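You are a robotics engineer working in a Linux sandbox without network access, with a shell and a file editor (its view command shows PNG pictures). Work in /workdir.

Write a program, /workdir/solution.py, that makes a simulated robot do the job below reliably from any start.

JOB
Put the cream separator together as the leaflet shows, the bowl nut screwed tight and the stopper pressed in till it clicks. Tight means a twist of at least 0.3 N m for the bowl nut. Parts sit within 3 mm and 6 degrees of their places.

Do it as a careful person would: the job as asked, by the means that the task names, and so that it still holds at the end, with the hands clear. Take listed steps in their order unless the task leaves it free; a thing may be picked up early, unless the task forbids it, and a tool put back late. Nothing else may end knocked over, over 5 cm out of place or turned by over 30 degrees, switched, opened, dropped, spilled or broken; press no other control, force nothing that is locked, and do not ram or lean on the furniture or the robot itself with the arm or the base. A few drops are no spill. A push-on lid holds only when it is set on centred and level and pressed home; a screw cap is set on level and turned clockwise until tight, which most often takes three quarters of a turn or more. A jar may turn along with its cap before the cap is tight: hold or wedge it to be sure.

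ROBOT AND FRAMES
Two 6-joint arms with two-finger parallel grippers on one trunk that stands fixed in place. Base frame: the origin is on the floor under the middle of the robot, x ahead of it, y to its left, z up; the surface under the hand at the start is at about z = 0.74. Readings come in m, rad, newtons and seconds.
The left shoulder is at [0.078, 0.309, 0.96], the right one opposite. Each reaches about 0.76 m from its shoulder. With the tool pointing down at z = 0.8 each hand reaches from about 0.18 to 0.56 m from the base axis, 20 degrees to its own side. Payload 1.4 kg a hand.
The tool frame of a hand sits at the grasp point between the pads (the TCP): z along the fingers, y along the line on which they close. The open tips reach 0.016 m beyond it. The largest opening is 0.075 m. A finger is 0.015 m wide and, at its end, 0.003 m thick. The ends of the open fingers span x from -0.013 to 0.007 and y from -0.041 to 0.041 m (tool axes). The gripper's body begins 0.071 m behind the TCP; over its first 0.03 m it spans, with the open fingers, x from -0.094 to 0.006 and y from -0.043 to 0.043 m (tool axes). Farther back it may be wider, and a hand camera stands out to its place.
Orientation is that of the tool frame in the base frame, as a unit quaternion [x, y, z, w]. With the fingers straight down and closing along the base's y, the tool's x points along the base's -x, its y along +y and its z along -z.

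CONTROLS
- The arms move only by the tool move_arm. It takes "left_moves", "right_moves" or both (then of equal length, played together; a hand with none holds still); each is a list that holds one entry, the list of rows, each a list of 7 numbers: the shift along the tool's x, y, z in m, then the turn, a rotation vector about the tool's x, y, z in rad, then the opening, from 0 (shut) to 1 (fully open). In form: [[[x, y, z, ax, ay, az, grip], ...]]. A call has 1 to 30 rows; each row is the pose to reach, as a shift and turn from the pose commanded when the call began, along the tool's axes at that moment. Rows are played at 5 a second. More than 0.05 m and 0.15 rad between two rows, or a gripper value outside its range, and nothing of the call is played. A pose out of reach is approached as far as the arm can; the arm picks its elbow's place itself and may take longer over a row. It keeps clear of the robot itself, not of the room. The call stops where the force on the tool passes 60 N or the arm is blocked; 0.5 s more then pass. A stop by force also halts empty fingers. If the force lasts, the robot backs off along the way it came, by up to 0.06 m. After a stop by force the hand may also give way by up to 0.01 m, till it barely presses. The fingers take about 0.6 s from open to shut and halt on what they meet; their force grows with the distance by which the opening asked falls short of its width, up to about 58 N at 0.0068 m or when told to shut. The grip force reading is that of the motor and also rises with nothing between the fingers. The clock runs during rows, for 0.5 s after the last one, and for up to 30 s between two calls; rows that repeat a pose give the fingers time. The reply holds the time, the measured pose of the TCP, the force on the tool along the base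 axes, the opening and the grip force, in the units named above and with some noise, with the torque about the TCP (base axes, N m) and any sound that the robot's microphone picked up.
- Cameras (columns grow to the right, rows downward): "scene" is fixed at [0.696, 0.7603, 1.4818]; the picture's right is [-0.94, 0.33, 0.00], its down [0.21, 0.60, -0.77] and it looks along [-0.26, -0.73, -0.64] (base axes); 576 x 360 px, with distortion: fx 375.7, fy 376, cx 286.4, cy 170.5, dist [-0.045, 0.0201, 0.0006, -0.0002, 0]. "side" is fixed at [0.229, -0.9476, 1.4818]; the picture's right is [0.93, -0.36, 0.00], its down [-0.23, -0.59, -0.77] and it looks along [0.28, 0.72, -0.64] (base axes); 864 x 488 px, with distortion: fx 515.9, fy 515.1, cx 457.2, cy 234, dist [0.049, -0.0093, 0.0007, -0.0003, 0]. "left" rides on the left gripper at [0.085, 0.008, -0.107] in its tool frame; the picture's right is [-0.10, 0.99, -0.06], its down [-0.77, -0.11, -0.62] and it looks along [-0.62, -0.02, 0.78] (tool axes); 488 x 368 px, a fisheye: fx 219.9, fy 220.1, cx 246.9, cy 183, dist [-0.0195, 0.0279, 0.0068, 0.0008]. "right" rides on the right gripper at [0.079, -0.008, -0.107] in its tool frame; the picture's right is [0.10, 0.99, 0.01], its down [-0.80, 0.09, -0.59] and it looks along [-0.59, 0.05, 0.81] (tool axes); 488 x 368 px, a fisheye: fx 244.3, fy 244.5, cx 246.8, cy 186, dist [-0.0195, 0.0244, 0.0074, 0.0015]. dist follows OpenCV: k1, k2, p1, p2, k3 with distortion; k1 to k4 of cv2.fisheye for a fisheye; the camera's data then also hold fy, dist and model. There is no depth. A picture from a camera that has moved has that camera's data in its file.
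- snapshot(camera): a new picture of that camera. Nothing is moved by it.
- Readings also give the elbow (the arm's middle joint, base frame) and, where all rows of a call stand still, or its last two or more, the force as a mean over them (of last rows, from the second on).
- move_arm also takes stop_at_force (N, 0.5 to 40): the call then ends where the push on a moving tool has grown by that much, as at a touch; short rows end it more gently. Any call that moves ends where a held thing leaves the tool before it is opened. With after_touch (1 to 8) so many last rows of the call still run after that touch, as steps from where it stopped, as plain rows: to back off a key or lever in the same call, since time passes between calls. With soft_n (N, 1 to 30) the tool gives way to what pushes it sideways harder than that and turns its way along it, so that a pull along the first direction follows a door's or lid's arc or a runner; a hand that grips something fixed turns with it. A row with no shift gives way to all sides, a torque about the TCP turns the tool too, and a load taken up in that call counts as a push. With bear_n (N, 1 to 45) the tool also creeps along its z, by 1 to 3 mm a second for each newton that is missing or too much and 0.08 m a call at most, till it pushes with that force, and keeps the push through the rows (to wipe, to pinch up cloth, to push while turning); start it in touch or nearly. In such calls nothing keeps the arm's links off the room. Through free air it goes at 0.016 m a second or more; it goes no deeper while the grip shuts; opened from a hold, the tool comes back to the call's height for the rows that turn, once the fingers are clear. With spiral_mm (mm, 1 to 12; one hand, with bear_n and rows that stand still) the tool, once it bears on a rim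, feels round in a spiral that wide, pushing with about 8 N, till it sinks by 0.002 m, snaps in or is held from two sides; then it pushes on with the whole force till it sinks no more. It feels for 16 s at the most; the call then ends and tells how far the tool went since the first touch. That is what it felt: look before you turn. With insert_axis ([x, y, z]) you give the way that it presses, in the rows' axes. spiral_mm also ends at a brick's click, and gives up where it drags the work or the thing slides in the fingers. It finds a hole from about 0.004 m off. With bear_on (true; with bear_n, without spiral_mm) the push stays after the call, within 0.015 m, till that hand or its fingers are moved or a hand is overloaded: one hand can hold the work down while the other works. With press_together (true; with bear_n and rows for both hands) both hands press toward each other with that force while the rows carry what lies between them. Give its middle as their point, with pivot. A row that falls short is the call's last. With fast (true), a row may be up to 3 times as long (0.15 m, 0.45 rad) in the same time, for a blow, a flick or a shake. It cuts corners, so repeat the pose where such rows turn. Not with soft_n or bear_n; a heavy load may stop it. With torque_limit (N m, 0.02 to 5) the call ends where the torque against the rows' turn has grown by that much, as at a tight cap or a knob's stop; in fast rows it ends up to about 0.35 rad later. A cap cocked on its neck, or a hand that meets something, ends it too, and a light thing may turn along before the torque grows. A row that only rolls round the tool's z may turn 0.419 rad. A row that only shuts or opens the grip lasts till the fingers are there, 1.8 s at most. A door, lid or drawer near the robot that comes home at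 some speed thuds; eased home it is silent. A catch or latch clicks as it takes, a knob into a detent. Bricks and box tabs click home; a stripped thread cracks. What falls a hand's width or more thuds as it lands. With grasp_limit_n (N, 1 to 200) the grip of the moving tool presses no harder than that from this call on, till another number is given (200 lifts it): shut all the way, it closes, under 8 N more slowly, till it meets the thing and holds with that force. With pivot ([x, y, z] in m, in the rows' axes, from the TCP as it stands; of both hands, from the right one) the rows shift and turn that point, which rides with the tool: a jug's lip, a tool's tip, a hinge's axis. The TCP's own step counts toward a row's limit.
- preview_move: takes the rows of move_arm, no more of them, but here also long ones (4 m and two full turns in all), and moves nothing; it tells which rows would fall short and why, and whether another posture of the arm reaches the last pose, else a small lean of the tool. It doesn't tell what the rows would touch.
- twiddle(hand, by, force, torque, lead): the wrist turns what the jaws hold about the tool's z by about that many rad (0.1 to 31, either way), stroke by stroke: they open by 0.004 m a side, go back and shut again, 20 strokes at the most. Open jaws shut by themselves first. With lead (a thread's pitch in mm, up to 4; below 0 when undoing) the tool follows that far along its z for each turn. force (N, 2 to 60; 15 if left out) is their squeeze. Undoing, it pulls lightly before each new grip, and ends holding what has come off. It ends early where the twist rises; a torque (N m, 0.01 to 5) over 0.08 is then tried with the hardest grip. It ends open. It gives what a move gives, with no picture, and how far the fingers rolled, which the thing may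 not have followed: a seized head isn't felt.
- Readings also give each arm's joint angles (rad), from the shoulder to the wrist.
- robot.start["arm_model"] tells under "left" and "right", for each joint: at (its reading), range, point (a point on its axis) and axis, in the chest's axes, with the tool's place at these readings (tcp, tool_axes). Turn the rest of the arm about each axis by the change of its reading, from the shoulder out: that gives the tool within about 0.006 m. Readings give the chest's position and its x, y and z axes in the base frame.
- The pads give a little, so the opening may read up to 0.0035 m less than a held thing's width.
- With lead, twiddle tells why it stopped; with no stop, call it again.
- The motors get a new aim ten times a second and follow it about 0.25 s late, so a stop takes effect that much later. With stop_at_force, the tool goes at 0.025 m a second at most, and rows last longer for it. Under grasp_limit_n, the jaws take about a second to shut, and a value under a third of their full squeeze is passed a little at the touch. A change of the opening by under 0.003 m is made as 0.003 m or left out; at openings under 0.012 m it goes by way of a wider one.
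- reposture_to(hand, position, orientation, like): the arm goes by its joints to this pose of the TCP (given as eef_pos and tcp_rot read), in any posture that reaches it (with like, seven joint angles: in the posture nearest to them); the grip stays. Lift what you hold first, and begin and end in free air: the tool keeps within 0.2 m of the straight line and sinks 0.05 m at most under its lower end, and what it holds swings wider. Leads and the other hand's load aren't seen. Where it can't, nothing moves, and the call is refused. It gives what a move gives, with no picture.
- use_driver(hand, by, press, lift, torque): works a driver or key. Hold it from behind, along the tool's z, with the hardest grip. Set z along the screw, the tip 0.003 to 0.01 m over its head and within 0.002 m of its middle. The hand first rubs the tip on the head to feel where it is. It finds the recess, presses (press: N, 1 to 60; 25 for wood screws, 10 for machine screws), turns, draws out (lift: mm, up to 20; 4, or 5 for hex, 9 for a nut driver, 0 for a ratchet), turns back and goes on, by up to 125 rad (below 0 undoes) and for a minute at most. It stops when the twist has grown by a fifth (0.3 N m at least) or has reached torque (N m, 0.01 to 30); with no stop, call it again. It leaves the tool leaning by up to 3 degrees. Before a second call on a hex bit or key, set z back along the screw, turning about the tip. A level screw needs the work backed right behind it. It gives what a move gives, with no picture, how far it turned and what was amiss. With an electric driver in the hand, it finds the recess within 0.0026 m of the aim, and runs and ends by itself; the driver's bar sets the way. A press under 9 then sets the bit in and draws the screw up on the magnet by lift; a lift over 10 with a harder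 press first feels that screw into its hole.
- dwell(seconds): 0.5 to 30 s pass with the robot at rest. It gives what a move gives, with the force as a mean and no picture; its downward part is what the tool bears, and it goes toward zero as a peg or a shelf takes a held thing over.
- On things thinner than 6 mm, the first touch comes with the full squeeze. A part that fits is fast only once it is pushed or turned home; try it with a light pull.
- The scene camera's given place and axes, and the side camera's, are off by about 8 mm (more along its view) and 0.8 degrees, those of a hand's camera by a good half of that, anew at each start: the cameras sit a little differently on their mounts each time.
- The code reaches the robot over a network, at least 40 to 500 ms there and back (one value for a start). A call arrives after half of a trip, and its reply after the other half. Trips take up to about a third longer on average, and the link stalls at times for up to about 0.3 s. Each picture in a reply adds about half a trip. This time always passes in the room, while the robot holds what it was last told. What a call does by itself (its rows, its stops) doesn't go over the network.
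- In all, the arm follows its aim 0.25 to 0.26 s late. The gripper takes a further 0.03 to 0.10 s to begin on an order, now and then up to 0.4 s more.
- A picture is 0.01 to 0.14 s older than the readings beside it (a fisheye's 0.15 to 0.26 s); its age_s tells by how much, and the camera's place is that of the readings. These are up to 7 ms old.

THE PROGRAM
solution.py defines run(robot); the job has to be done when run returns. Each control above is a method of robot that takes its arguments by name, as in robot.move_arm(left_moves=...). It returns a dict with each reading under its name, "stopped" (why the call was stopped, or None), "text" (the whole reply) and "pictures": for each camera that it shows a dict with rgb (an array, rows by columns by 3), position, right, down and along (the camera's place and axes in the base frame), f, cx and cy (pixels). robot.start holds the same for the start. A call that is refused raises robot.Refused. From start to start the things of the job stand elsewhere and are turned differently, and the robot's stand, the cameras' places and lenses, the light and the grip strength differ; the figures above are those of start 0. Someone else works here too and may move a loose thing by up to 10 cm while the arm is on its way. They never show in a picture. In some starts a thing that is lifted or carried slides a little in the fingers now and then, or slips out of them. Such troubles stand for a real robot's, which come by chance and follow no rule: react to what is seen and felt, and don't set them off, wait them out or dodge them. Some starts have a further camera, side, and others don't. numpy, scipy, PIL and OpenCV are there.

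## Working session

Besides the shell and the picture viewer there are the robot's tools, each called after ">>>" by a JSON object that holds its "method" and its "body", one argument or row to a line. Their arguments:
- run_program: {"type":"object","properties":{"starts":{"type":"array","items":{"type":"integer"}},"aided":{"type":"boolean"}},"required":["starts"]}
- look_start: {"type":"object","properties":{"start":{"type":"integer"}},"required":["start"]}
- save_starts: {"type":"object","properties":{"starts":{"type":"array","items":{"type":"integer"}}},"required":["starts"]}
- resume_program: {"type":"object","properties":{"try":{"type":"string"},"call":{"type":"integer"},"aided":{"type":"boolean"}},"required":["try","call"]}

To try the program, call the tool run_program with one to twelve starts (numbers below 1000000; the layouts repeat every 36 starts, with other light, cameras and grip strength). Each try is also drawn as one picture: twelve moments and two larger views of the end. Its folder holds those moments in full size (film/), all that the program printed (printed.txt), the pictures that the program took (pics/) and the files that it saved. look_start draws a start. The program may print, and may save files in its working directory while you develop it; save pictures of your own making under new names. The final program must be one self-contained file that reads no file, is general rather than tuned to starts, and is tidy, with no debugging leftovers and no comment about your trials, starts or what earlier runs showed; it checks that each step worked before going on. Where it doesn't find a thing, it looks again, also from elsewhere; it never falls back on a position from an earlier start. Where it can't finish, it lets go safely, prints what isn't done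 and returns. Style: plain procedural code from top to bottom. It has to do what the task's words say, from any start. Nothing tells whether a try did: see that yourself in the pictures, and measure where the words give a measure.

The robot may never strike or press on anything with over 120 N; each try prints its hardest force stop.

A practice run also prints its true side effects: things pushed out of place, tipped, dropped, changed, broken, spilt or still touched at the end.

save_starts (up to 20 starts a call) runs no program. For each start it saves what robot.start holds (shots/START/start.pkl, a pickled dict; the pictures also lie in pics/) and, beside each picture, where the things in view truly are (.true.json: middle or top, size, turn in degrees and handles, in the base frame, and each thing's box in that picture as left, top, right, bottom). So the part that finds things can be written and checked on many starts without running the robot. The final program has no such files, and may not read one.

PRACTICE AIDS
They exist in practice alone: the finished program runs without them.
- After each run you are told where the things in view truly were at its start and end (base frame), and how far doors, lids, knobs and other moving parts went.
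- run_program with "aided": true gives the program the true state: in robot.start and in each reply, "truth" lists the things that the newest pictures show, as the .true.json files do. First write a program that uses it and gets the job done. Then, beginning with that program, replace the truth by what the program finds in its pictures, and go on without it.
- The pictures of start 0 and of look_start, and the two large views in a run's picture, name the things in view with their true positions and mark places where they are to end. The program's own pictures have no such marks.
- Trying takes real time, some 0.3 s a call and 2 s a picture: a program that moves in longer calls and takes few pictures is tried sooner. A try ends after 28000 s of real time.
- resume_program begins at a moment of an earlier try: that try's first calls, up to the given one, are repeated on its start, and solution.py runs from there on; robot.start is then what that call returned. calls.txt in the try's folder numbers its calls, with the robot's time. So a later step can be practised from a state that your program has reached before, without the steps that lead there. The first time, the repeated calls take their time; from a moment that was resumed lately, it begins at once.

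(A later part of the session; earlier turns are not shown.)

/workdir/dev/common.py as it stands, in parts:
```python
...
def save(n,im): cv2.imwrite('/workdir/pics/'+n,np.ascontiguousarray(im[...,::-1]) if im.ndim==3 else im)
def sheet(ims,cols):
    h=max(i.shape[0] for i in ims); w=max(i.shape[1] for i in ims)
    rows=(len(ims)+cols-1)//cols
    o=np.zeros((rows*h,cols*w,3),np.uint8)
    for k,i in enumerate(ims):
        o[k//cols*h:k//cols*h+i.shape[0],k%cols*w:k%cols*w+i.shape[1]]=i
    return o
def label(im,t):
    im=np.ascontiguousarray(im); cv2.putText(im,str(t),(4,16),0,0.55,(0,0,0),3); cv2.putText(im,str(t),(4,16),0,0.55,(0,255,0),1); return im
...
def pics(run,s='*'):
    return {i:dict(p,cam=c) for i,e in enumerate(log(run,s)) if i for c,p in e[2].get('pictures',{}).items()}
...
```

```bash
cd /workdir; cat dev/common.py; cat dev/edge.py
```

```text
import json,glob,pickle,numpy as np,cv2
def load(s): return pickle.load(open(f'/workdir/shots/{s}/start.pkl','rb'))
def truth(s):
    best=[]
    for f in glob.glob(f'/workdir/shots/{s}/pics/*.true.json'):
        t=json.load(open(f))['things']
        if len(t)>len(best): best=t
    return best
def proj(p,P):
    P=np.asarray(P,float); sh=P.shape[:-1]
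    R=np.array([p['right'],p['down'],p['along']]); c=(P.reshape(-1,3)-np.array(p['position']))@R.T
    d=p['dist']
    if p['model']=='fisheye':
        r=np.hypot(c[:,0],c[:,1])+1e-12; t=np.arctan2(r,c[:,2]); t2=t*t
        td=t*(1+t2*(d[0]+t2*(d[1]+t2*(d[2]+t2*d[3]))))
        x=c[:,0]/r*td; y=c[:,1]/r*td
    else:
        a=c[:,0]/c[:,2]; b=c[:,1]/c[:,2]; r2=a*a+b*b
        k=1+r2*(d[0]+r2*(d[1]+r2*d[4]))
        x=a*k+2*d[2]*a*b+d[3]*(r2+2*a*a); y=b*k+d[2]*(r2+2*b*b)+2*d[3]*a*b
    return np.stack([x*p['f']+p['cx'],y*p['fy']+p['cy']],-1).reshape(sh+(2,))
def top(p,z,x0=0.1,x1=1.0,y0=-0.7,y1=0.7,res=0.0025):
    X,Y=np.meshgrid(np.arange(x1,x0,-res),np.arange(y1,y0,-res),indexing='ij')
    uv=proj(p,np.stack([X,Y,X*0+z],-1)).astype(np.float32)
    return cv2.remap(p['rgb'],uv[...,0],uv[...,1],cv2.INTER_CUBIC)
def save(n,im): cv2.imwrite('/workdir/pics/'+n,np.ascontiguousarray(im[...,::-1]) if im.ndim==3 else im)
def sheet(ims,cols):
    h=max(i.shape[0] for i in ims); w=max(i.shape[1] for i in ims)
    rows=(len(ims)+cols-1)//cols
    o=np.zeros((rows*h,cols*w,3),np.uint8)
    for k,i in enumerate(ims):
        o[k//cols*h:k//cols*h+i.shape[0],k%cols*w:k%cols*w+i.shape[1]]=i
    return o
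def label(im,t):
    im=np.ascontiguousarray(im); cv2.putText(im,str(t),(4,16),0,0.55,(0,0,0),3); cv2.putText(im,str(t),(4,16),0,0.55,(0,255,0),1); return im
def rays(p,uv):
    uv=np.asarray(uv,float); sh=uv.shape[:-1]; uv=uv.reshape(-1,2)
    x=(uv[:,0]-p['cx'])/p['f']; y=(uv[:,1]-p['cy'])/p['fy']; d=np.asarray(p['dist'],float)
    if p['model']=='fisheye':
        td=np.hypot(x,y)+1e-12; t=td.copy()
        for _ in range(10):
            t2=t*t
            t-=(t*(1+t2*(d[0]+t2*(d[1]+t2*(d[2]+t2*d[3]))))-td)/(1+t2*(3*d[0]+t2*(5*d[1]+t2*(7*d[2]+t2*9*d[3]))))
        c=np.stack([x/td*np.sin(t),y/td*np.sin(t),np.cos(t)],-1)
    else:
        u=cv2.undistortPoints(np.stack([x,y],-1)[:,None],np.eye(3),d)[:,0]
        c=np.c_[u,np.ones(len(u))]; c/=np.linalg.norm(c,axis=1)[:,None]
    return (c@np.array([p['right'],p['down'],p['along']])).reshape(sh+(3,))
def tri(obs):
    A=np.zeros((3,3)); b=np.zeros(3)
    for p,uv in obs:
        d=rays(p,uv); M=np.eye(3)-np.outer(d,d); A+=M; b+=M@np.array(p['position'])
    return np.linalg.solve(A,b)
def onplane(p,uv,z):
    d=rays(p,uv); o=np.array(p['position']); return o+d*((z-o[2])/d[...,2:3])
np.set_printoptions(precision=4,suppress=True,linewidth=200)
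def log(run,s='*'):
    return pickle.load(open(glob.glob(f'/workdir/runs/{int(run):03d}_start{s}/log.pkl')[0],'rb'))
def pics(run,s='*'):
    return {i:dict(p,cam=c) for i,e in enumerate(log(run,s)) if i for c,p in e[2].get('pictures',{}).items()}
def up(im,k): return cv2.resize(im,None,fx=k,fy=k,interpolation=cv2.INTER_CUBIC)
from common import *
from xlib import rv,vr,rz,rx,ry,canon,fk,DOWN,SIDE
from scipy.spatial.transform import Rotation as Rot
PROF={
'base':[(0,5),(62,5),(63.5,30),(52,44),(52,89),(55,91.5),(55,103),(52,103),(52,95),(16,95),(16,97),(0,97)],
'spindle':[(0,0),(34,0),(34,4.5),(27,4.5),(12.5,19.5),(8.8,19.5),(8.8,65.5),(7,68),(0,68)],
'disc':[(27.5,0),(29,0.7),(14,16.8),(9.4,17),(9.4,15.5),(13,15.5),(27.5,0)],
'brass':[(27.5,0),(29,1),(13.7,17.3),(11.8,17.3),(11.8,30),(9.4,30),(9.4,15.5),(13,15.5),(27.5,0)],
'hood':[(31,0),(33.5,0),(33.5,23),(16,43),(16,53),(9.2,53),(9.2,43),(31,22),(31,0)],
'nut':[(9,0),(14.5,0),(14.5,12),(9,12),(9,0)],
'float':[(0,0),(24,0),(24,9),(7,9),(7,22.5),(5,24),(0,24)],
'stopper':[(0,0),(7,0),(7,14),(10,14),(10,17),(5,18),(5,67),(11.8,67),(11.8,81),(10,83),(0,83)],
'chamber':[(0,0),(51,0),(51,7),(55,7),(55,46),(51.8,46),(51.8,19.5),(28.5,19.5),(28.5,23),(26,23),(26,19.5),(3,19.5),(3,0)],
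'milk':[(49,0),(51,0),(51,7),(55,7),(55,43),(51.8,43),(51.8,15),(43,15),(42,33),(24.5,48),(22.5,48),(40,31),(40,12),(49,12),(49,0)],
'cream':[(49,0),(51,0),(51,7),(55,7),(55,30),(51.8,30),(51.8,13),(18,25),(49,11),(49,0)],
'hopper':[(0,0),(51,0),(51,7),(55,7),(100,44),(100,81),(96.8,81),(96.8,46),(53.2,10),(11.3,10),(11.3,25),(7.5,25),(7.5,0)],
}
NAMES={'bowl spindle':'spindle','cone disc':'disc','brass top disc':'brass','bowl hood':'hood','bowl nut':'nut','blue float':'float','black stopper':'stopper','float chamber':'chamber','white milk spout':'milk','yellow cream spout':'cream','milk hopper':'hopper'}
HT={'spindle':68,'disc':17,'brass':30,'hood':53,'nut':12,'float':24,'stopper':83,'chamber':46,'milk':48,'cream':30,'hopper':81}
def things(tr):
    s=[t['size'][0] for t in tr if t['name']=='milk hopper'][0]/0.2
    return [(NAMES[t['name']],np.r_[t['centre'][:2],t['foot_top_z'][0]]-('spout' in t['name'])*s*0.0366*rz(np.radians(t['yaw']))[:,0]) for t in tr],s
def hidden(P,o,prof,eps=0.4):
    d=o-P; L=np.linalg.norm(d,axis=1); d=d/L[:,None]
    pr=np.asarray(prof,float); r0,z0=pr[:-1].T; dr,dz=np.diff(pr,axis=0).T
    dz=np.where(abs(dz)<1e-3,1e-3,dz); k=dr/dz
    e=r0+k*(P[:,2:3]-z0); f=k*d[:,2:3]
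    a=(d[:,0]**2+d[:,1]**2)[:,None]-f*f; b=(P[:,0]*d[:,0]+P[:,1]*d[:,1])[:,None]-e*f; c=(P[:,0]**2+P[:,1]**2)[:,None]-e*e
    D=b*b-a*c; q=np.sqrt(np.maximum(D,0)); out=np.zeros(len(P),bool)
    for sg in(-1,1):
        t=(-b+sg*q)/(a+1e-15); u=(P[:,2:3]+t*d[:,2:3]-z0)/dz
        out|=((D>0)&(t>eps)&(t<L[:,None])&(u>=0)&(u<=1)).any(1)
    return out
def outline(prof,o,step):
    """points (mm, own frame), tangents, (i, frac, angle)"""
    pr=np.asarray(prof,float); I=[]
    n=len(pr)-(tuple(pr[0])==tuple(pr[-1]))
    for i in range(n):
        if pr[i,0]>0:
            m=int(np.clip(2*np.pi*pr[i,0]/step,10,90)); I.append(np.c_[np.full(m,i),np.zeros(m),np.arange(m)*2*np.pi/m])
    az=np.arctan2(o[1],o[0]); rho=np.hypot(o[0],o[1])
    for i in range(len(pr)-1):
        dr,dz=pr[i+1]-pr[i]
        if dz>2:
            c=(pr[i,0]+dr/dz*(o[2]-pr[i,1]))/rho
            if abs(c)<0.98:
                m=max(1,int(np.hypot(dr,dz)/step*0.8))
                for sg in(-1,1): I.append(np.c_[np.full(m,i),(np.arange(m)+.5)/m,np.full(m,az+sg*np.arccos(c))])
    I=np.vstack(I); P,T=points(pr,I)
    Q=P.copy(); sil=I[:,1]>0; Q[sil,:2]*=1.01
    ok=~hidden(Q,o,pr)
    return P[ok],T[ok],I[ok]
def points(pr,I):
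    i=I[:,0].astype(int); j=np.minimum(i+1,len(pr)-1); d=pr[j]-pr[i]; q=pr[i]+d*I[:,1:2]; c,s=np.cos(I[:,2]),np.sin(I[:,2])
    P=np.c_[q[:,0]*c,q[:,0]*s,q[:,1]]
    T=np.where(I[:,1:2]>0,np.c_[d[:,0]*c,d[:,0]*s,d[:,1]],np.c_[-s,c,0*c]); T/=np.linalg.norm(T,axis=1)[:,None]
    return P,T
def draw(p,objs,s,k=2,prof=PROF,step=2.5):
    im=up(p['rgb'],k)
    for n,c in objs:
        o=(p['position']-c)/s*1000
        P,T,I=outline(prof[n],o,step*np.linalg.norm(o)/p['f'])
        for u,v in (proj(p,c+P*s/1000)+0.5)*k-0.5:
            if abs(u)<1e4 and abs(v)<1e4: cv2.circle(im,(int(u*16),int(v*16)),9,(255,0,255),-1,cv2.LINE_AA,4)
    return im

def prep(p,mask=None):
    im=np.sqrt(p['rgb'].astype(np.float32)+12)*22
    im=cv2.GaussianBlur(im,(0,0),0.6); p['im']=im
    gx=cv2.Sobel(im,-1,1,0)/8; gy=cv2.Sobel(im,-1,0,1)/8
    xx,xy,yy=(gx*gx).mean(2),(gx*gy).mean(2),(gy*gy).mean(2)
    E=[]
    for k in range(12):
        c,s=np.cos(k*np.pi/12),np.sin(k*np.pi/12)
        a=c*c*xx+2*c*s*xy+s*s*yy; t=xx+yy
        e=((a/(t+1e-6))**3-0.31)*t/(t+9)/0.69
        if mask is not None: e[mask]=0
        E.append(e)
    p['E']=np.array(E,np.float32); p['mask']=mask if mask is not None else np.zeros(im.shape[:2],bool)
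    return p
def campose(p,x):
    R=rv(x[3:]); q=dict(p); q['position']=p['position']+x[:3]
    for k in('right','down','along'): q[k]=R@p[k]
    return q
def visible(p,objs,s,prof=PROF,px=3.0):
    out=[]
    for k,(n,c) in enumerate(objs):
        o=(p['position']-c)/s*1000; D=np.linalg.norm(o)
        if -o@p['along']/D<0.2: out.append(None); continue
        P,T,I=outline(prof[n],o,px*D/p['f']); W=c+P*s/1000
        uv=proj(p,W); h,w=p['mask'].shape
        ok=(uv[:,0]>2)&(uv[:,0]<w-3)&(uv[:,1]>2)&(uv[:,1]<h-3)
        ok[ok]=~p['mask'][uv[ok,1].round().astype(int),uv[ok,0].round().astype(int)]
        for j,(m,e) in enumerate(objs):
            if j==k or not ok.any(): continue
            pr=np.array(prof[m]); rad=np.hypot(pr[:,0].max(),pr[:,1].max()/2)/1000*s; ce=e+[0,0,pr[:,1].max()/2000*s]
            d=W-p['position']; d/=np.linalg.norm(d,axis=1)[:,None]
            near=ok&(np.linalg.norm(np.cross(d,ce-p['position']),axis=1)<rad)
            if near.any(): ok[near]=~hidden((W[near]-e)/s*1000,(p['position']-e)/s*1000,pr)
        out.append((W[ok],T[ok],I[ok]) if ok.sum()>12 else None)
    return out
def normals(p,W,T):
    uv=proj(p,W); t=proj(p,W+T*2e-4)-uv; t/=np.linalg.norm(t,axis=1)[:,None]+1e-12
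    return uv,np.c_[-t[:,1],t[:,0]]
def smap(p,uv,n,R):
    E=np.pad(p['E'],((0,0),(R,R),(R,R))); k=np.round(np.arctan2(n[:,1],n[:,0])/np.pi*12).astype(int)%12
    S=np.zeros((2*R+1,2*R+1),np.float32)
    for kk,(u,v) in zip(k,uv.round().astype(int)): S+=E[kk,v:v+2*R+1,u:u+2*R+1]
    return S/len(k)
def edges(p,uv,n,R,sig):
    t=np.arange(-R-.5,R+.51,0.5); tg=np.c_[n[:,1],-n[:,0]]
    A=0
    for o in(-1,0,1):
        q=(uv[:,None]+t[None,:,None]*n[:,None]+o*tg[:,None]).astype(np.float32)
        A=A+cv2.remap(p['im'],q[...,0],q[...,1],cv2.INTER_CUBIC,borderMode=cv2.BORDER_REPLICATE)/3
    g=np.sqrt(((A[:,2:]-A[:,:-2])**2).mean(2)); t=t[1:-1]
    c=g[:,1:-1]; pk=(c>=g[:,:-2])&(c>g[:,2:])&(c>2.0)
    sc=np.where(pk,c/(c+5)*np.exp(-.5*(t[1:-1]/sig)**2),0); i=sc.argmax(1); a=np.arange(len(i))
    l,m,r=g[a,i],g[a,i+1],g[a,i+2]
    d=t[i+1]+0.25*(l-r)/np.minimum(l-2*m+r,-1e-6)
    return np.where(pk[a,i],d,0),np.where(pk[a,i],m/(m+5),0)
def jac(p,W):
    uv=proj(p,W); return np.stack([(proj(p,W+e*1e-5)-uv)/1e-5 for e in np.eye(3)],-1)
def gripmask(A):
    A=A.astype(np.float32); m=A.mean(0).mean(2); g=np.array([np.abs(cv2.Laplacian(cv2.GaussianBlur(a.mean(2),(0,0),1.5),-1)) for a in A])
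    bg=np.median(m[40:150,150:350]); k=(m<bg*0.72).astype(np.uint8)
    k=cv2.morphologyEx(k,cv2.MORPH_CLOSE,np.ones((9,9)))
    return cv2.dilate(k,np.ones((7,7)))>0
def coarse(p,objs,s,prof=PROF,R=36):
    V=visible(p,objs,s,prof); M=[]
    for v in V:
        if v is None or len(v[0])<25: continue
        uv,n=normals(p,v[0],v[1]); S=smap(p,uv,n,R); M.append((v[0].mean(0),S,min(len(uv),150)**.5))
    if len(M)<2: return None
    C=np.array([m[0] for m in M]); J=jac(p,C); Jr=np.cross(J,(C-p['position'])[:,None]); J6=np.concatenate([-J,Jr],2)
    g=np.radians(np.arange(-7,7.1,0.5)); H=np.stack(np.meshgrid(g,g,g),-1).reshape(-1,3); tot=0
    for (c,S,w),j in zip(M,Jr):
        D=cv2.dilate(S,np.ones((7,7))); d=np.clip((H@j.T).round().astype(int)+R,0,2*R); tot=tot+w*np.maximum(D[d[:,1],d[:,0]],0)**2
    x=np.r_[0,0,0,H[tot.argmax()]]
    for it,sg in enumerate((6,4,3)):
        A=[np.diag([1/.012]*3+[1/.06]*3)]; b=[np.zeros(6)]
        for (c,S,w),j in zip(M,J6):
            d=j@x; yy,xx=np.mgrid[-R:R+1,-R:R+1]; Q=S*np.exp(-((xx-d[0])**2+(yy-d[1])**2)/2/sg**2)
            i=np.unravel_index(Q.argmax(),Q.shape); e=np.array([xx[i],yy[i]]); ww=S[i]*w/8/(1+(np.linalg.norm(e-d)/sg*2)**2)**.5
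            A.append(j*ww); b.append(e*ww)
        x=np.linalg.lstsq(np.vstack(A),np.concatenate(b),rcond=None)[0]
    return campose(p,x)
def refine(p,objs,s,prof=PROF,sigs=(3,2.5,2,1.5,1,1)):
    for it,sg in enumerate(sigs):
        if it%3==0:
            V=[v for v in visible(p,objs,s,prof) if v]; W=np.vstack([v[0] for v in V]); T=np.vstack([v[1] for v in V])
        uv,n=normals(p,W,T); d,w=edges(p,uv,n,np.ceil(2*sg),sg)
        j=np.einsum('ni,nij->nj',n,jac(p,W)); A=np.c_[-j,np.cross(j,W-p['position'])]; x=np.zeros(6)
        for _ in range(4):
            r=d-A@x; ww=w/(1+(r/(0.4*sg))**2); Hh=A.T@(A*ww[:,None]); x=np.linalg.solve(Hh+np.diag([1e4]*3+[1e3]*3),A.T@(ww*d))
        p=campose(p,x)
    p['fit']=((abs(r)<0.7)&(w>0)).mean(); p['n']=len(r); p['cov']=np.linalg.inv(Hh)
    return p
```

```bash
cd /workdir; cat dev/c5.py; cat dev/c6.py; cat dev/f1.py; cat dev/x4.py
```

```text
from edge import *
from scipy.optimize import least_squares
def chain(h,a):
    Z=rz(a[0]); p0=np.array([0.06,0.3*SIDE[h],0.96]); p1=p0+Z@[0.02,0,0]
    R=Z@ry(a[1]); p2=p1+R@[0,0,0.264]
    R=R@ry(a[2]-np.pi/2); p3=p2+R@[0.245,0,0.06]
    R=R@ry(a[3]-np.pi/2); p4=p3+R@[0,0,-0.074]; x=R[:,0]
    R=R@rx(a[4])@rz(a[5])@DOWN
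    return np.array([p0,p1,p2,p3,p4,p4]),np.array([[0,0,1],Z[:,1],Z[:,1],Z[:,1],x,-R[:,2]]),p4+R@[0.044,0,0.1663],R
def torque(h,a):
    P,A,t,R=chain(h,a); cm=[(1,1.4,(P[1]+P[2])/2),(2,1.0,(P[2]+P[3])/2),(3,0.45,(P[3]+P[4])/2),(4,0.4,P[4]),(5,0.6,P[4]+R@[0,0,0.07]),(5,0.1,t+R@[0.08,0,-0.105])]
    return np.array([sum(m*9.81*np.cross(c-P[j],[0,0,-1])@A[j] for k,m,c in cm if k>=j) for j in range(6)])
def Rc(p): return np.array([p[a] for a in('right','down','along')]).T
if __name__=='__main__':
  for st in(3,1,4):
    P=list(pickle.load(open(f'cal{st}.pkl','rb')).values())
    for h in SIDE:
        Q=[p for p in P if p['cam']==h][:46]; Q=[p for p in Q if p['fit']>0.6 and p['n']>700]
        tq=[torque(h,p['q']) for p in Q]
        def res(x,mode,raw=False):
            o=[]
            for p,tt in zip(Q,tq):
                t0,R0=fk(h,p['q']); mt=R0.T@(p['given']['position']-t0); mR=R0.T@Rc(p['given'])
                t,R=fk(h,p['q']+x[:6]+(mode>0)*x[12:18]*tt)
                c=t+R@(mt+x[6:9]); Rr=R@rv(x[9:12])@mR
                if mode>1: c=rv(x[21:24])@(c-[.06,.3*SIDE[h],.92])+[.06,.3*SIDE[h],.92]+x[18:21]; Rr=rv(x[21:24])@Rr
                Z=rz(p['q'][0]).T
                o.append(np.r_[Z@(p['position']-c)*1e3,Z@np.degrees(vr(Rc(p)@Rr.T))*4])
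            if raw: return np.array(o)/[1,1,1,4,4,4]
            return np.r_[np.ravel(o),x[:6]/.05,x[6:9]/.004,x[9:12]/.008,x[12:18]/.03,x[18:21]/.005,x[21:]/.01]
        for mode in(0,1,2):
            r=least_squares(res,np.zeros(24),args=(mode,),loss='soft_l1'); x=r.x; e=res(x,mode,True)
            print(st,h,len(Q),mode,'res',(1.48*np.median(abs(e),0)).round(2),'dq',np.degrees(x[:6]).round(1),'m',(x[6:9]*1e3).round(1),np.degrees(x[9:12]).round(1),*(['c',np.degrees(x[12:18]).round(2)] if mode else []),*([(x[18:21]*1e3).round(1),np.degrees(x[21:]).round(1)] if mode>1 else []))
from c5 import *
from xlib import ik
for st in(3,1,4):
    P=list(pickle.load(open(f'cal{st}.pkl','rb')).values())
    for h in SIDE:
        Q=[p for p in P if p['cam']==h]
        for a,b in zip(Q,Q[1:]): b['dir']=np.tanh((b['q']-a['q'])/0.01)
        S=Q[45:]; Q=[p for p in Q[1:45] if p['fit']>0.6 and p['n']>450]
        tq=[torque(h,p['q']) for p in Q]
        mt=np.mean([p['R'].T@(p['given']['position']-p['tcp']) for p in Q],0); mR=Rot.from_matrix([p['R'].T@Rc(p['given']) for p in Q]).mean().as_matrix()
        for p in Q+S:
            R=Rc(p['given'])@mR.T; p['a']=ik(h,p['given']['position']-R@mt,R)
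        def res(x,mode,raw=False,Q=Q):
            o=[]
            for p in Q:
                tt=p.setdefault('tq',None)
                if tt is None: tt=p['tq']=torque(h,p['q'])
                t,R=fk(h,p['a']+x[:6]+x[12:18]*tt+(mode>0)*x[24:30]*p['dir']+(mode>1)*x[30:36]*np.tanh(tt/0.03))
                c=t+R@(mt+x[6:9]); Rr=R@rv(x[9:12])@mR
                c=rv(x[21:24])@(c-[.06,.3*SIDE[h],.92])+[.06,.3*SIDE[h],.92]+x[18:21]; Rr=rv(x[21:24])@Rr
                Z=rz(p['q'][0]).T; dr=vr(Rc(p)@Rr.T)
                o.append(np.r_[Z@(p['position']-c+np.cross(dr,t-c))*1e3,Z@np.degrees(dr)*4])
            if raw: return np.array(o)/[1,1,1,4,4,4]
            return np.r_[np.ravel(o)*2,x[:6]/.05,x[6:9]/.004,x[9:12]/.008,x[12:18]/.03,x[18:21]/.015,x[21:24]/.02,x[24:]/.005]
        for mode in(0,1,2):
            r=least_squares(res,np.zeros(36),args=(mode,),loss='soft_l1'); x=r.x; e=res(x,mode,True)
            print(st,h,len(Q),mode,'res',(1.48*np.median(abs(e),0)).round(2))
        print('   dq',np.degrees(x[:6]).round(1),'m',(x[6:9]*1e3).round(1),np.degrees(x[9:12]).round(1),'c',np.degrees(x[12:18]).round(2),(x[18:21]*1e3).round(1),np.degrees(x[21:24]).round(1),'\n   bl',(x[24:]*1e3).round(1))
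        if st==3 and h=='left':
            e=res(x,0,True,S)
            for p,q in zip(S,e): print((rz(p['q'][0]).T@(p['tcp']-S[0]['tcp'])*1e3).round(1),(q-e[0]).round(2))
from edge import *
from c5 import Rc
# polyline (x, y-out, z) mm
F0=np.array([[-45,0,-36],[-13,0,2],[-2,0,16],[6.5,0,16],[6.5,2.7,16],[6.5,5.5,-6],[6.5,20,-49],[6.5,21.5,-58]],float)
def tool(q,t,R):
    p=dict(q); p['position']=R.T@(q['position']-t)
    for k in('right','down','along'): p[k]=R.T@q[k]
    return p
def views():
    V=[]
    for s in range(36):
        d=load(s)
        for h in SIDE:
            p=tool(d['pictures'][h],np.array(d[h+'_eef_pos']),Rot.from_quat(d[h+'_tcp_rot']).as_matrix()); ims=[(p['rgb'],0.0749)]
            if s in(3,4):
                P=pics(7,s); L=log(7,s); ks=[k for k in list(P)[:42] if P[k]['cam']==h]
                ims=[(P[k]['rgb'],L[k-1][2][h+'_grip_width']) for k in ks]
            V.append(dict(s=s,h=h,p=p,ims=[(cv2.GaussianBlur(np.sqrt(i.astype(np.float32)+12)*22,(0,0),0.6).astype(np.float16),w) for i,w in ims],x=np.zeros(6)))
    return V
N=[14,6,3,2,9,20,4]
SEG=np.concatenate([[i]*n for i,n in enumerate(N)]); FR=np.concatenate([(np.arange(n)+.5)/n for n in N])
def fpts(F,w):
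    P=(F[SEG]*(1-FR[:,None])+F[SEG+1]*FR[:,None])/1000+[0,w/2,0]; T=F[SEG+1]-F[SEG]; T/=np.linalg.norm(T,axis=1)[:,None]
    return np.r_[P,P*[1,-1,1]],np.r_[T,T*[1,-1,1]]
if __name__=='__main__':
    V=views(); F=F0.copy()
    for v in V:
        im,w=v['ims'][0]; im=im.astype(np.float32).mean(2); W,T=fpts(F,w); uv,n=normals(v['p'],W,T); n[len(n)//2:]*=-1; J=jac(v['p'],W)
        g=np.arange(-12,12.1,1)/1000; H=np.stack(np.meshgrid(g,g,g),-1).reshape(-1,3)
        U=(uv[None]-np.einsum('nij,hj->hni',J,H)); f=lambda U:cv2.remap(im,U[...,0].astype(np.float32),U[...,1].astype(np.float32),1)
        S=np.tanh((f(U+1.5*n)-f(U-1.5*n))/15).mean(1)
        v['x'][:3]=H[abs(S).argmax()]; v['S']=S[abs(S).argmax()]
    print([round(float(v['S']),1) for v in V])
    for sg in(3,2,2,1.5,1.5,1,1,1,1):
        nf=F.size; n_=nf+6*len(V); Hh=np.zeros((n_,n_)); b=np.zeros(n_)
        for i,v in enumerate(V):
            p=campose(v['p'],v['x']); idx=np.r_[:nf,nf+6*i:nf+6*i+6]; rs=[]
            for im,w in v['ims']:
                p['im']=im.astype(np.float32); W,T=fpts(F,w); uv,n=normals(p,W,T); d,wt=edges(p,uv,n,np.ceil(2*sg),sg)
                if w<0.02: wt[np.r_[SEG,SEG]<3]=0
                j=np.einsum('ni,nij->nj',n,jac(p,W)); A=np.zeros((len(W),len(F),3)); m=len(SEG); a=np.arange(2*m); jj=j.copy(); jj[m:,1]*=-1
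                A[a,np.r_[SEG,SEG]]=jj*(1-np.r_[FR,FR])[:,None]/1000; A[a,np.r_[SEG,SEG]+1]=jj*np.r_[FR,FR][:,None]/1000
                A=np.c_[A.reshape(len(W),-1),-j,np.cross(j,W-p['position'])]; ww=wt/(1+(d/(.5*sg))**2)*2/len(v['ims'])**.5
                Hh[np.ix_(idx,idx)]+=A.T@(A*ww[:,None]); b[idx]+=A.T@(ww*d); rs.append(d[wt>0])
            v['r']=np.median(abs(np.concatenate(rs)))
            pw=np.array([1/.004**2]*3+[1/.006**2]*3); k=idx[nf:]; Hh[k,k]+=pw; b[k]-=pw*v['x']
        pw=np.full(F.shape,1/3.**2); pw[:4,1]=1/0.5**2; pw=pw.ravel(); k=np.arange(nf); Hh[k,k]+=pw; b[k]-=pw*(F-F0).ravel()
        x=np.linalg.solve(Hh,b); F+=x[:nf].reshape(F.shape)
        for i,v in enumerate(V): v['x']+=x[nf+6*i:nf+6*i+6]
    print(F.round(1)); X=np.array([v['x'] for v in V]); print(X.mean(0)*1e3,X.std(0)*1e3,X[::2].mean(0)*1e3); print([round(float(v['r']),2) for v in V])
    for v in V[2:10]: print(v['s'],v['h'],(v['x'][:3]*1e3).round(1),np.degrees(v['x'][3:]).round(1))
    pickle.dump((F,{(v['s'],v['h']):v['x'] for v in V}),open('fing.pkl','wb'))
    ims=[]
    for v in V[6:10]:
        p=campose(v['p'],v['x']); im=up(np.clip(p['rgb']*1.6,0,255).astype(np.uint8),3)
        for u,w in (proj(p,fpts(F,0.0749)[0])+.5)*3-.5: cv2.circle(im,(int(u*16),int(w*16)),14,(255,0,255),-1,cv2.LINE_AA,4)
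        ims.append(im[::-1,::-1][200:720,280:-300])
    save('a.png',sheet(ims,2))
def run(robot):
    setup(robot)
    rng=np.random.default_rng(0)
    move('right',[0.3,-0.42,1.02],orient(-0.3,0.2))
    move('left',[0.3,0.42,1.02],orient(0.3,0.2))
    for h in SIDE:
        for i in range(7):
            y=SIDE[h]*(0.45-0.05*i)
            move(h,[0.33+0.02*(i%3),y,0.92],orient(SIDE[h]*(-0.3-0.2*(i%4)),-0.15+0.05*(i%2)))
            for g in (1,0.5,0)[::1 if i%2==0 else -1]:
                move(h,g=g,hold=1); snap(h)
        move(h,[0.3,0.42*SIDE[h],1.02],orient(0.3*SIDE[h],0.2),g=1)
    for h,o in(('left','right'),('right','left')):
        s=SIDE[h]
        move(o,[0.38,-0.13*s,0.95],orient(0,0.0))
        for p,R in (([0.40,0.05*s,1.0],orient(-1.2*s,0.9)),([0.36,0.03*s,0.96],orient(-1.1*s,1.1)),([0.3,0.03*s,1.0],orient(-0.9*s,0.8))):
            if okay(h,p,R) and free(h,p,R): move(h,p,R); snap(h)
            else: print('no',ik(h,p,R))
        snap('side'); snap('scene')
        move(h,[0.3,0.42*s,1.02],orient(0.3*s,0.2))
    dump()
```

View /workdir/start0/pics/000_side.png

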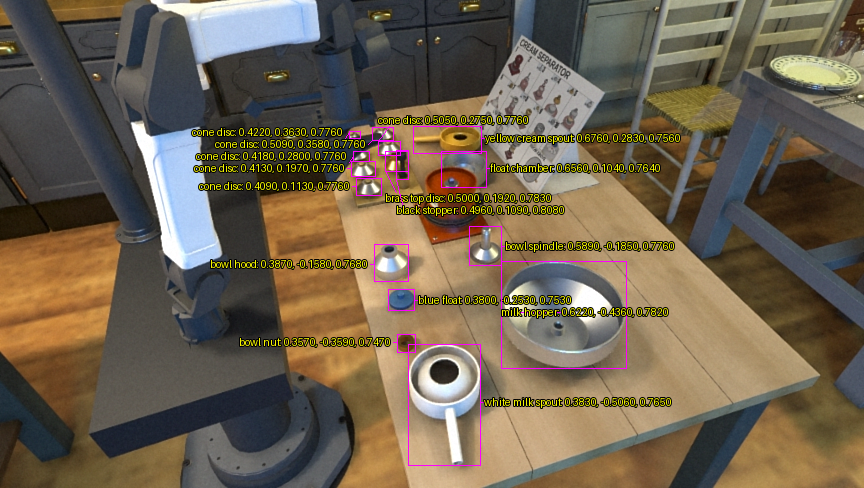

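```bash
cd /workdir; ls pics | head -50; ls runs/005_start3/pics | head -80; cat shots/3/pics/000_side.true.json | head -c 3000
```

```text
a.png
b.png
sheet0.png
sheet1.png
sheet2.png
000_left.json
000_left.png
000_right.json
000_right.png
000_scene.json
000_scene.png
000_side.json
000_side.png
003_left.json
003_left.png
005_left.json
005_left.png
008_left.json
008_left.png
010_left.json
010_left.png
012_left.json
012_left.png
018_right.json
018_right.png
022_right.json
022_right.png
024_right.json
024_right.png
027_right.json
027_right.png
029_right.json
029_right.png
031_right.json
031_right.png
035_right.json
035_right.png
037_right.json
037_right.png
040_right.json
040_right.png
042_right.json
042_right.png
044_right.json
044_right.png
048_right.json
048_right.png
050_right.json
050_right.png
053_right.json
053_right.png
055_right.json
055_right.png
057_right.json
057_right.png
061_right.json
061_right.png
063_right.json
063_right.png
066_right.json
066_right.png
068_right.json
068_right.png
070_right.json
070_right.png
074_right.json
074_right.png
079_left.json
079_left.png
082_left.json
082_left.png
085_left.json
085_left.png
087_left.json
087_left.png
090_left.json
090_left.png
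092_left.json
092_left.png
095_left.json
095_left.png
098_left.json
098_left.png
100_left.json
100_left.png
{"time_s": 0.0, "things": [{"name": "bowl spindle", "centre": [0.357, -0.136, 0.783], "size": [0.071, 0.071, 0.071], "yaw": 57.0, "tilt": 0, "foot_top_z": [0.747, 0.819], "box": [459, 295, 473, 315]}, {"name": "cone disc", "centre": [0.302, 0.41, 0.784], "size": [0.061, 0.061, 0.018], "yaw": -96.0, "tilt": 0, "foot_top_z": [0.775, 0.792], "box": [283, 145, 307, 165]}, {"name": "cone disc", "centre": [0.293, 0.327, 0.784], "size": [0.061, 0.061, 0.018], "yaw": -96.0, "tilt": 0, "foot_top_z": [0.775, 0.792], "box": [298, 167, 324, 187]}, {"name": "cone disc", "centre": [0.285, 0.244, 0.784], "size": [0.061, 0.061, 0.018], "yaw": -96.0, "tilt": 0, "foot_top_z": [0.775, 0.792], "box": [315, 191, 341, 212]}, {"name": "cone disc", "centre": [0.276, 0.16, 0.784], "size": [0.061, 0.061, 0.018], "yaw": -96.0, "tilt": 0, "foot_top_z": [0.775, 0.792], "box": [333, 214, 360, 237]}, {"name": "cone disc", "centre": [0.39, 0.401, 0.784], "size": [0.061, 0.061, 0.018], "yaw": -96.0, "tilt": 0, "foot_top_z": [0.775, 0.792], "box": [314, 131, 338, 149]}, {"name": "cone disc", "centre": [0.381, 0.318, 0.784], "size": [0.061, 0.061, 0.018], "yaw": -96.0, "tilt": 0, "foot_top_z": [0.775, 0.792], "box": [331, 152, 356, 172]}, {"name": "brass top disc", "centre": [0.372, 0.234, 0.79], "size": [0.061, 0.061, 0.032], "yaw": -96.0, "tilt": 0, "foot_top_z": [0.775, 0.806], "box": [347, 173, 374, 195]}, {"name": "bowl hood", "centre": [0.385, -0.218, 0.775], "size": [0.07, 0.07, 0.056], "yaw": 140.0, "tilt": 0, "foot_top_z": [0.747, 0.803], "box": [476, 300, 509, 335]}, {"name": "white milk spout", "centre": [0.237, -0.363, 0.773], "size": [0.192, 0.115, 0.05], "yaw": -70.0, "tilt": 0, "foot_top_z":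 [0.747, 0.798], "box": [441, 369, 532, 441]}, {"name": "yellow cream spout", "centre": [0.559, 0.357, 0.763], "size": [0.192, 0.115, 0.031], "yaw": 38.0, "tilt": 0, "foot_top_z": [0.747, 0.779], "box": [368, 93, 410, 152]}, {"name": "float chamber", "centre": [0.537, 0.12, 0.772], "size": [0.115, 0.115, 0.048], "yaw": 63.0, "tilt": 0, "foot_top_z": [0.747, 0.796], "box": [420, 156, 469, 201]}, {"name": "blue float", "centre": [0.554, 0.004, 0.76], "size": [0.05, 0.05, 0.025], "yaw": -130.0, "tilt": 0, "foot_top_z": [0.747, 0.773], "box": [470, 202, 492, 221]}, {"name": "milk hopper", "centre": [0.563, -0.259, 0.79], "size": [0.21, 0.21, 0.085], "yaw": -175.0, "tilt": 0, "foot_top_z": [0.747, 0.832], "box": [545, 230, 622, 321]}, {"name": "bowl nut", "centre": [0.234, -0.158, 0.754], "size": [0.03, 0.03, 0.013], "yaw": 88.0, "tilt": 0, "foot_top_z": [0.747, 0.76]}, {"name": "black stopper", "centre": [0.363, 0.151, 0.816], "size": [0.025, 0.025, 0.087], "yaw": -96.0, "tilt": 0, "foot_top_z": [0.772, 0.859], "box": [371, 183, 383, 209]}]}
```

```bash
cd /workdir/dev; python -c "
from common import *
P=pics(5,3); ks=list(P); print(ks)
ims=[label(P[k]['rgb'][::-1,::-1].copy(),k) for k in ks]
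save('a.png',sheet(ims[:16],4)); save('b.png',sheet(ims[16:32],4))
"; cat leaf0.py
```

```text
[3, 5, 7, 9, 11, 16, 19, 21, 23, 25, 27, 30, 32, 34, 36, 38, 41, 43, 45, 47, 49, 52, 54, 56, 58, 60, 63, 67, 70, 72, 74, 76, 78, 81, 83, 85, 87]
from common import *
from xlib import rz,rv
from scipy.optimize import minimize, least_squares
W,H=0.40,0.286
def rect(p,o,yaw,res=0.001,m=0.0,tilt=np.radians(30)):
    V,U=np.meshgrid(np.arange(H+m,-m,-res),np.arange(W+m,-m,-res),indexing='ij')
    P=np.stack([V*np.sin(tilt),U,V*np.cos(tilt)],-1)@rz(yaw).T+o
    uv=proj(p,P).astype(np.float32)
    return cv2.remap(p['rgb'],uv[...,0],uv[...,1],cv2.INTER_CUBIC)
def norm(im,s=1.5):
    g=np.log(im.astype(np.float32).mean(2)+10); return cv2.GaussianBlur(g,(0,0),s)-cv2.GaussianBlur(g,(0,0),s*6)
if __name__=='__main__':
    d=load(0)['pictures']['side']
    T=rect(d,[0.781,-0.05,0.739],0)
    tn=norm(T,2)
    outs=[];outs2=[]
    for s in range(36):
        t=truth(s); st=t[-1]; z=t[0]['foot_top_z'][0]; best=None
        for c in('scene','side'):
            p=load(s)['pictures'][c]
            for dx in np.arange(0.2,0.36,0.02):
              for dyaw in(-3,0,3):
                yaw=np.radians(st['yaw']+90+dyaw)
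                o=np.r_[st['centre'][:2],z]+rz(yaw)@[dx,-0.17,0]
                n=rz(yaw)@[-.866,0,.5]; v=p['position']-o-[0.07,0.2,0.12]; D=np.linalg.norm(v); q=(n@v/D)*p['f']**2/D**2
                if n@v/D<0.3: continue
                im=rect(p,o,yaw,0.003,0.12)
                r=cv2.matchTemplate(norm(im,0.7),cv2.resize(tn,None,fx=1/3,fy=1/3,interpolation=cv2.INTER_AREA),cv2.TM_CCOEFF_NORMED)
                sc=r.max()*q**0.3
                if best is None or sc>best[0]: best=(sc,r.max(),p,o,yaw,np.unravel_index(r.argmax(),r.shape),c)
        _,sc,p,o,yaw,(i,j),c=best
        im=rect(p,o,yaw,0.001,0.12)
        M=np.array([[1,0,j*3],[0,1,i*3],[0,0,1]],np.float32)
        try:
            for b in (4,2): cc,M=cv2.findTransformECC(norm(T,b),norm(im,b),M,cv2.MOTION_HOMOGRAPHY,(3,60,1e-5),None,1)
        except cv2.error: cc=0
        w=cv2.warpPerspective(im,M,T.shape[1::-1],flags=cv2.INTER_CUBIC|cv2.WARP_INVERSE_MAP)
        w=np.clip(w/np.median(w.reshape(-1,3),0)*200,0,255).astype(np.uint8)
        print(s,c,round(sc,2),round(cc,2))
        outs.append(w)
    pickle.dump(outs,open('leafs.pkl','wb'))
    save('a.png',sheet([label(up(w[180:,160:],1.25),s) for s,w in enumerate(outs)],6))
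    save('b.png',sheet([label(w.copy(),s) for s,w in list(enumerate(outs))[:16]],4))
```

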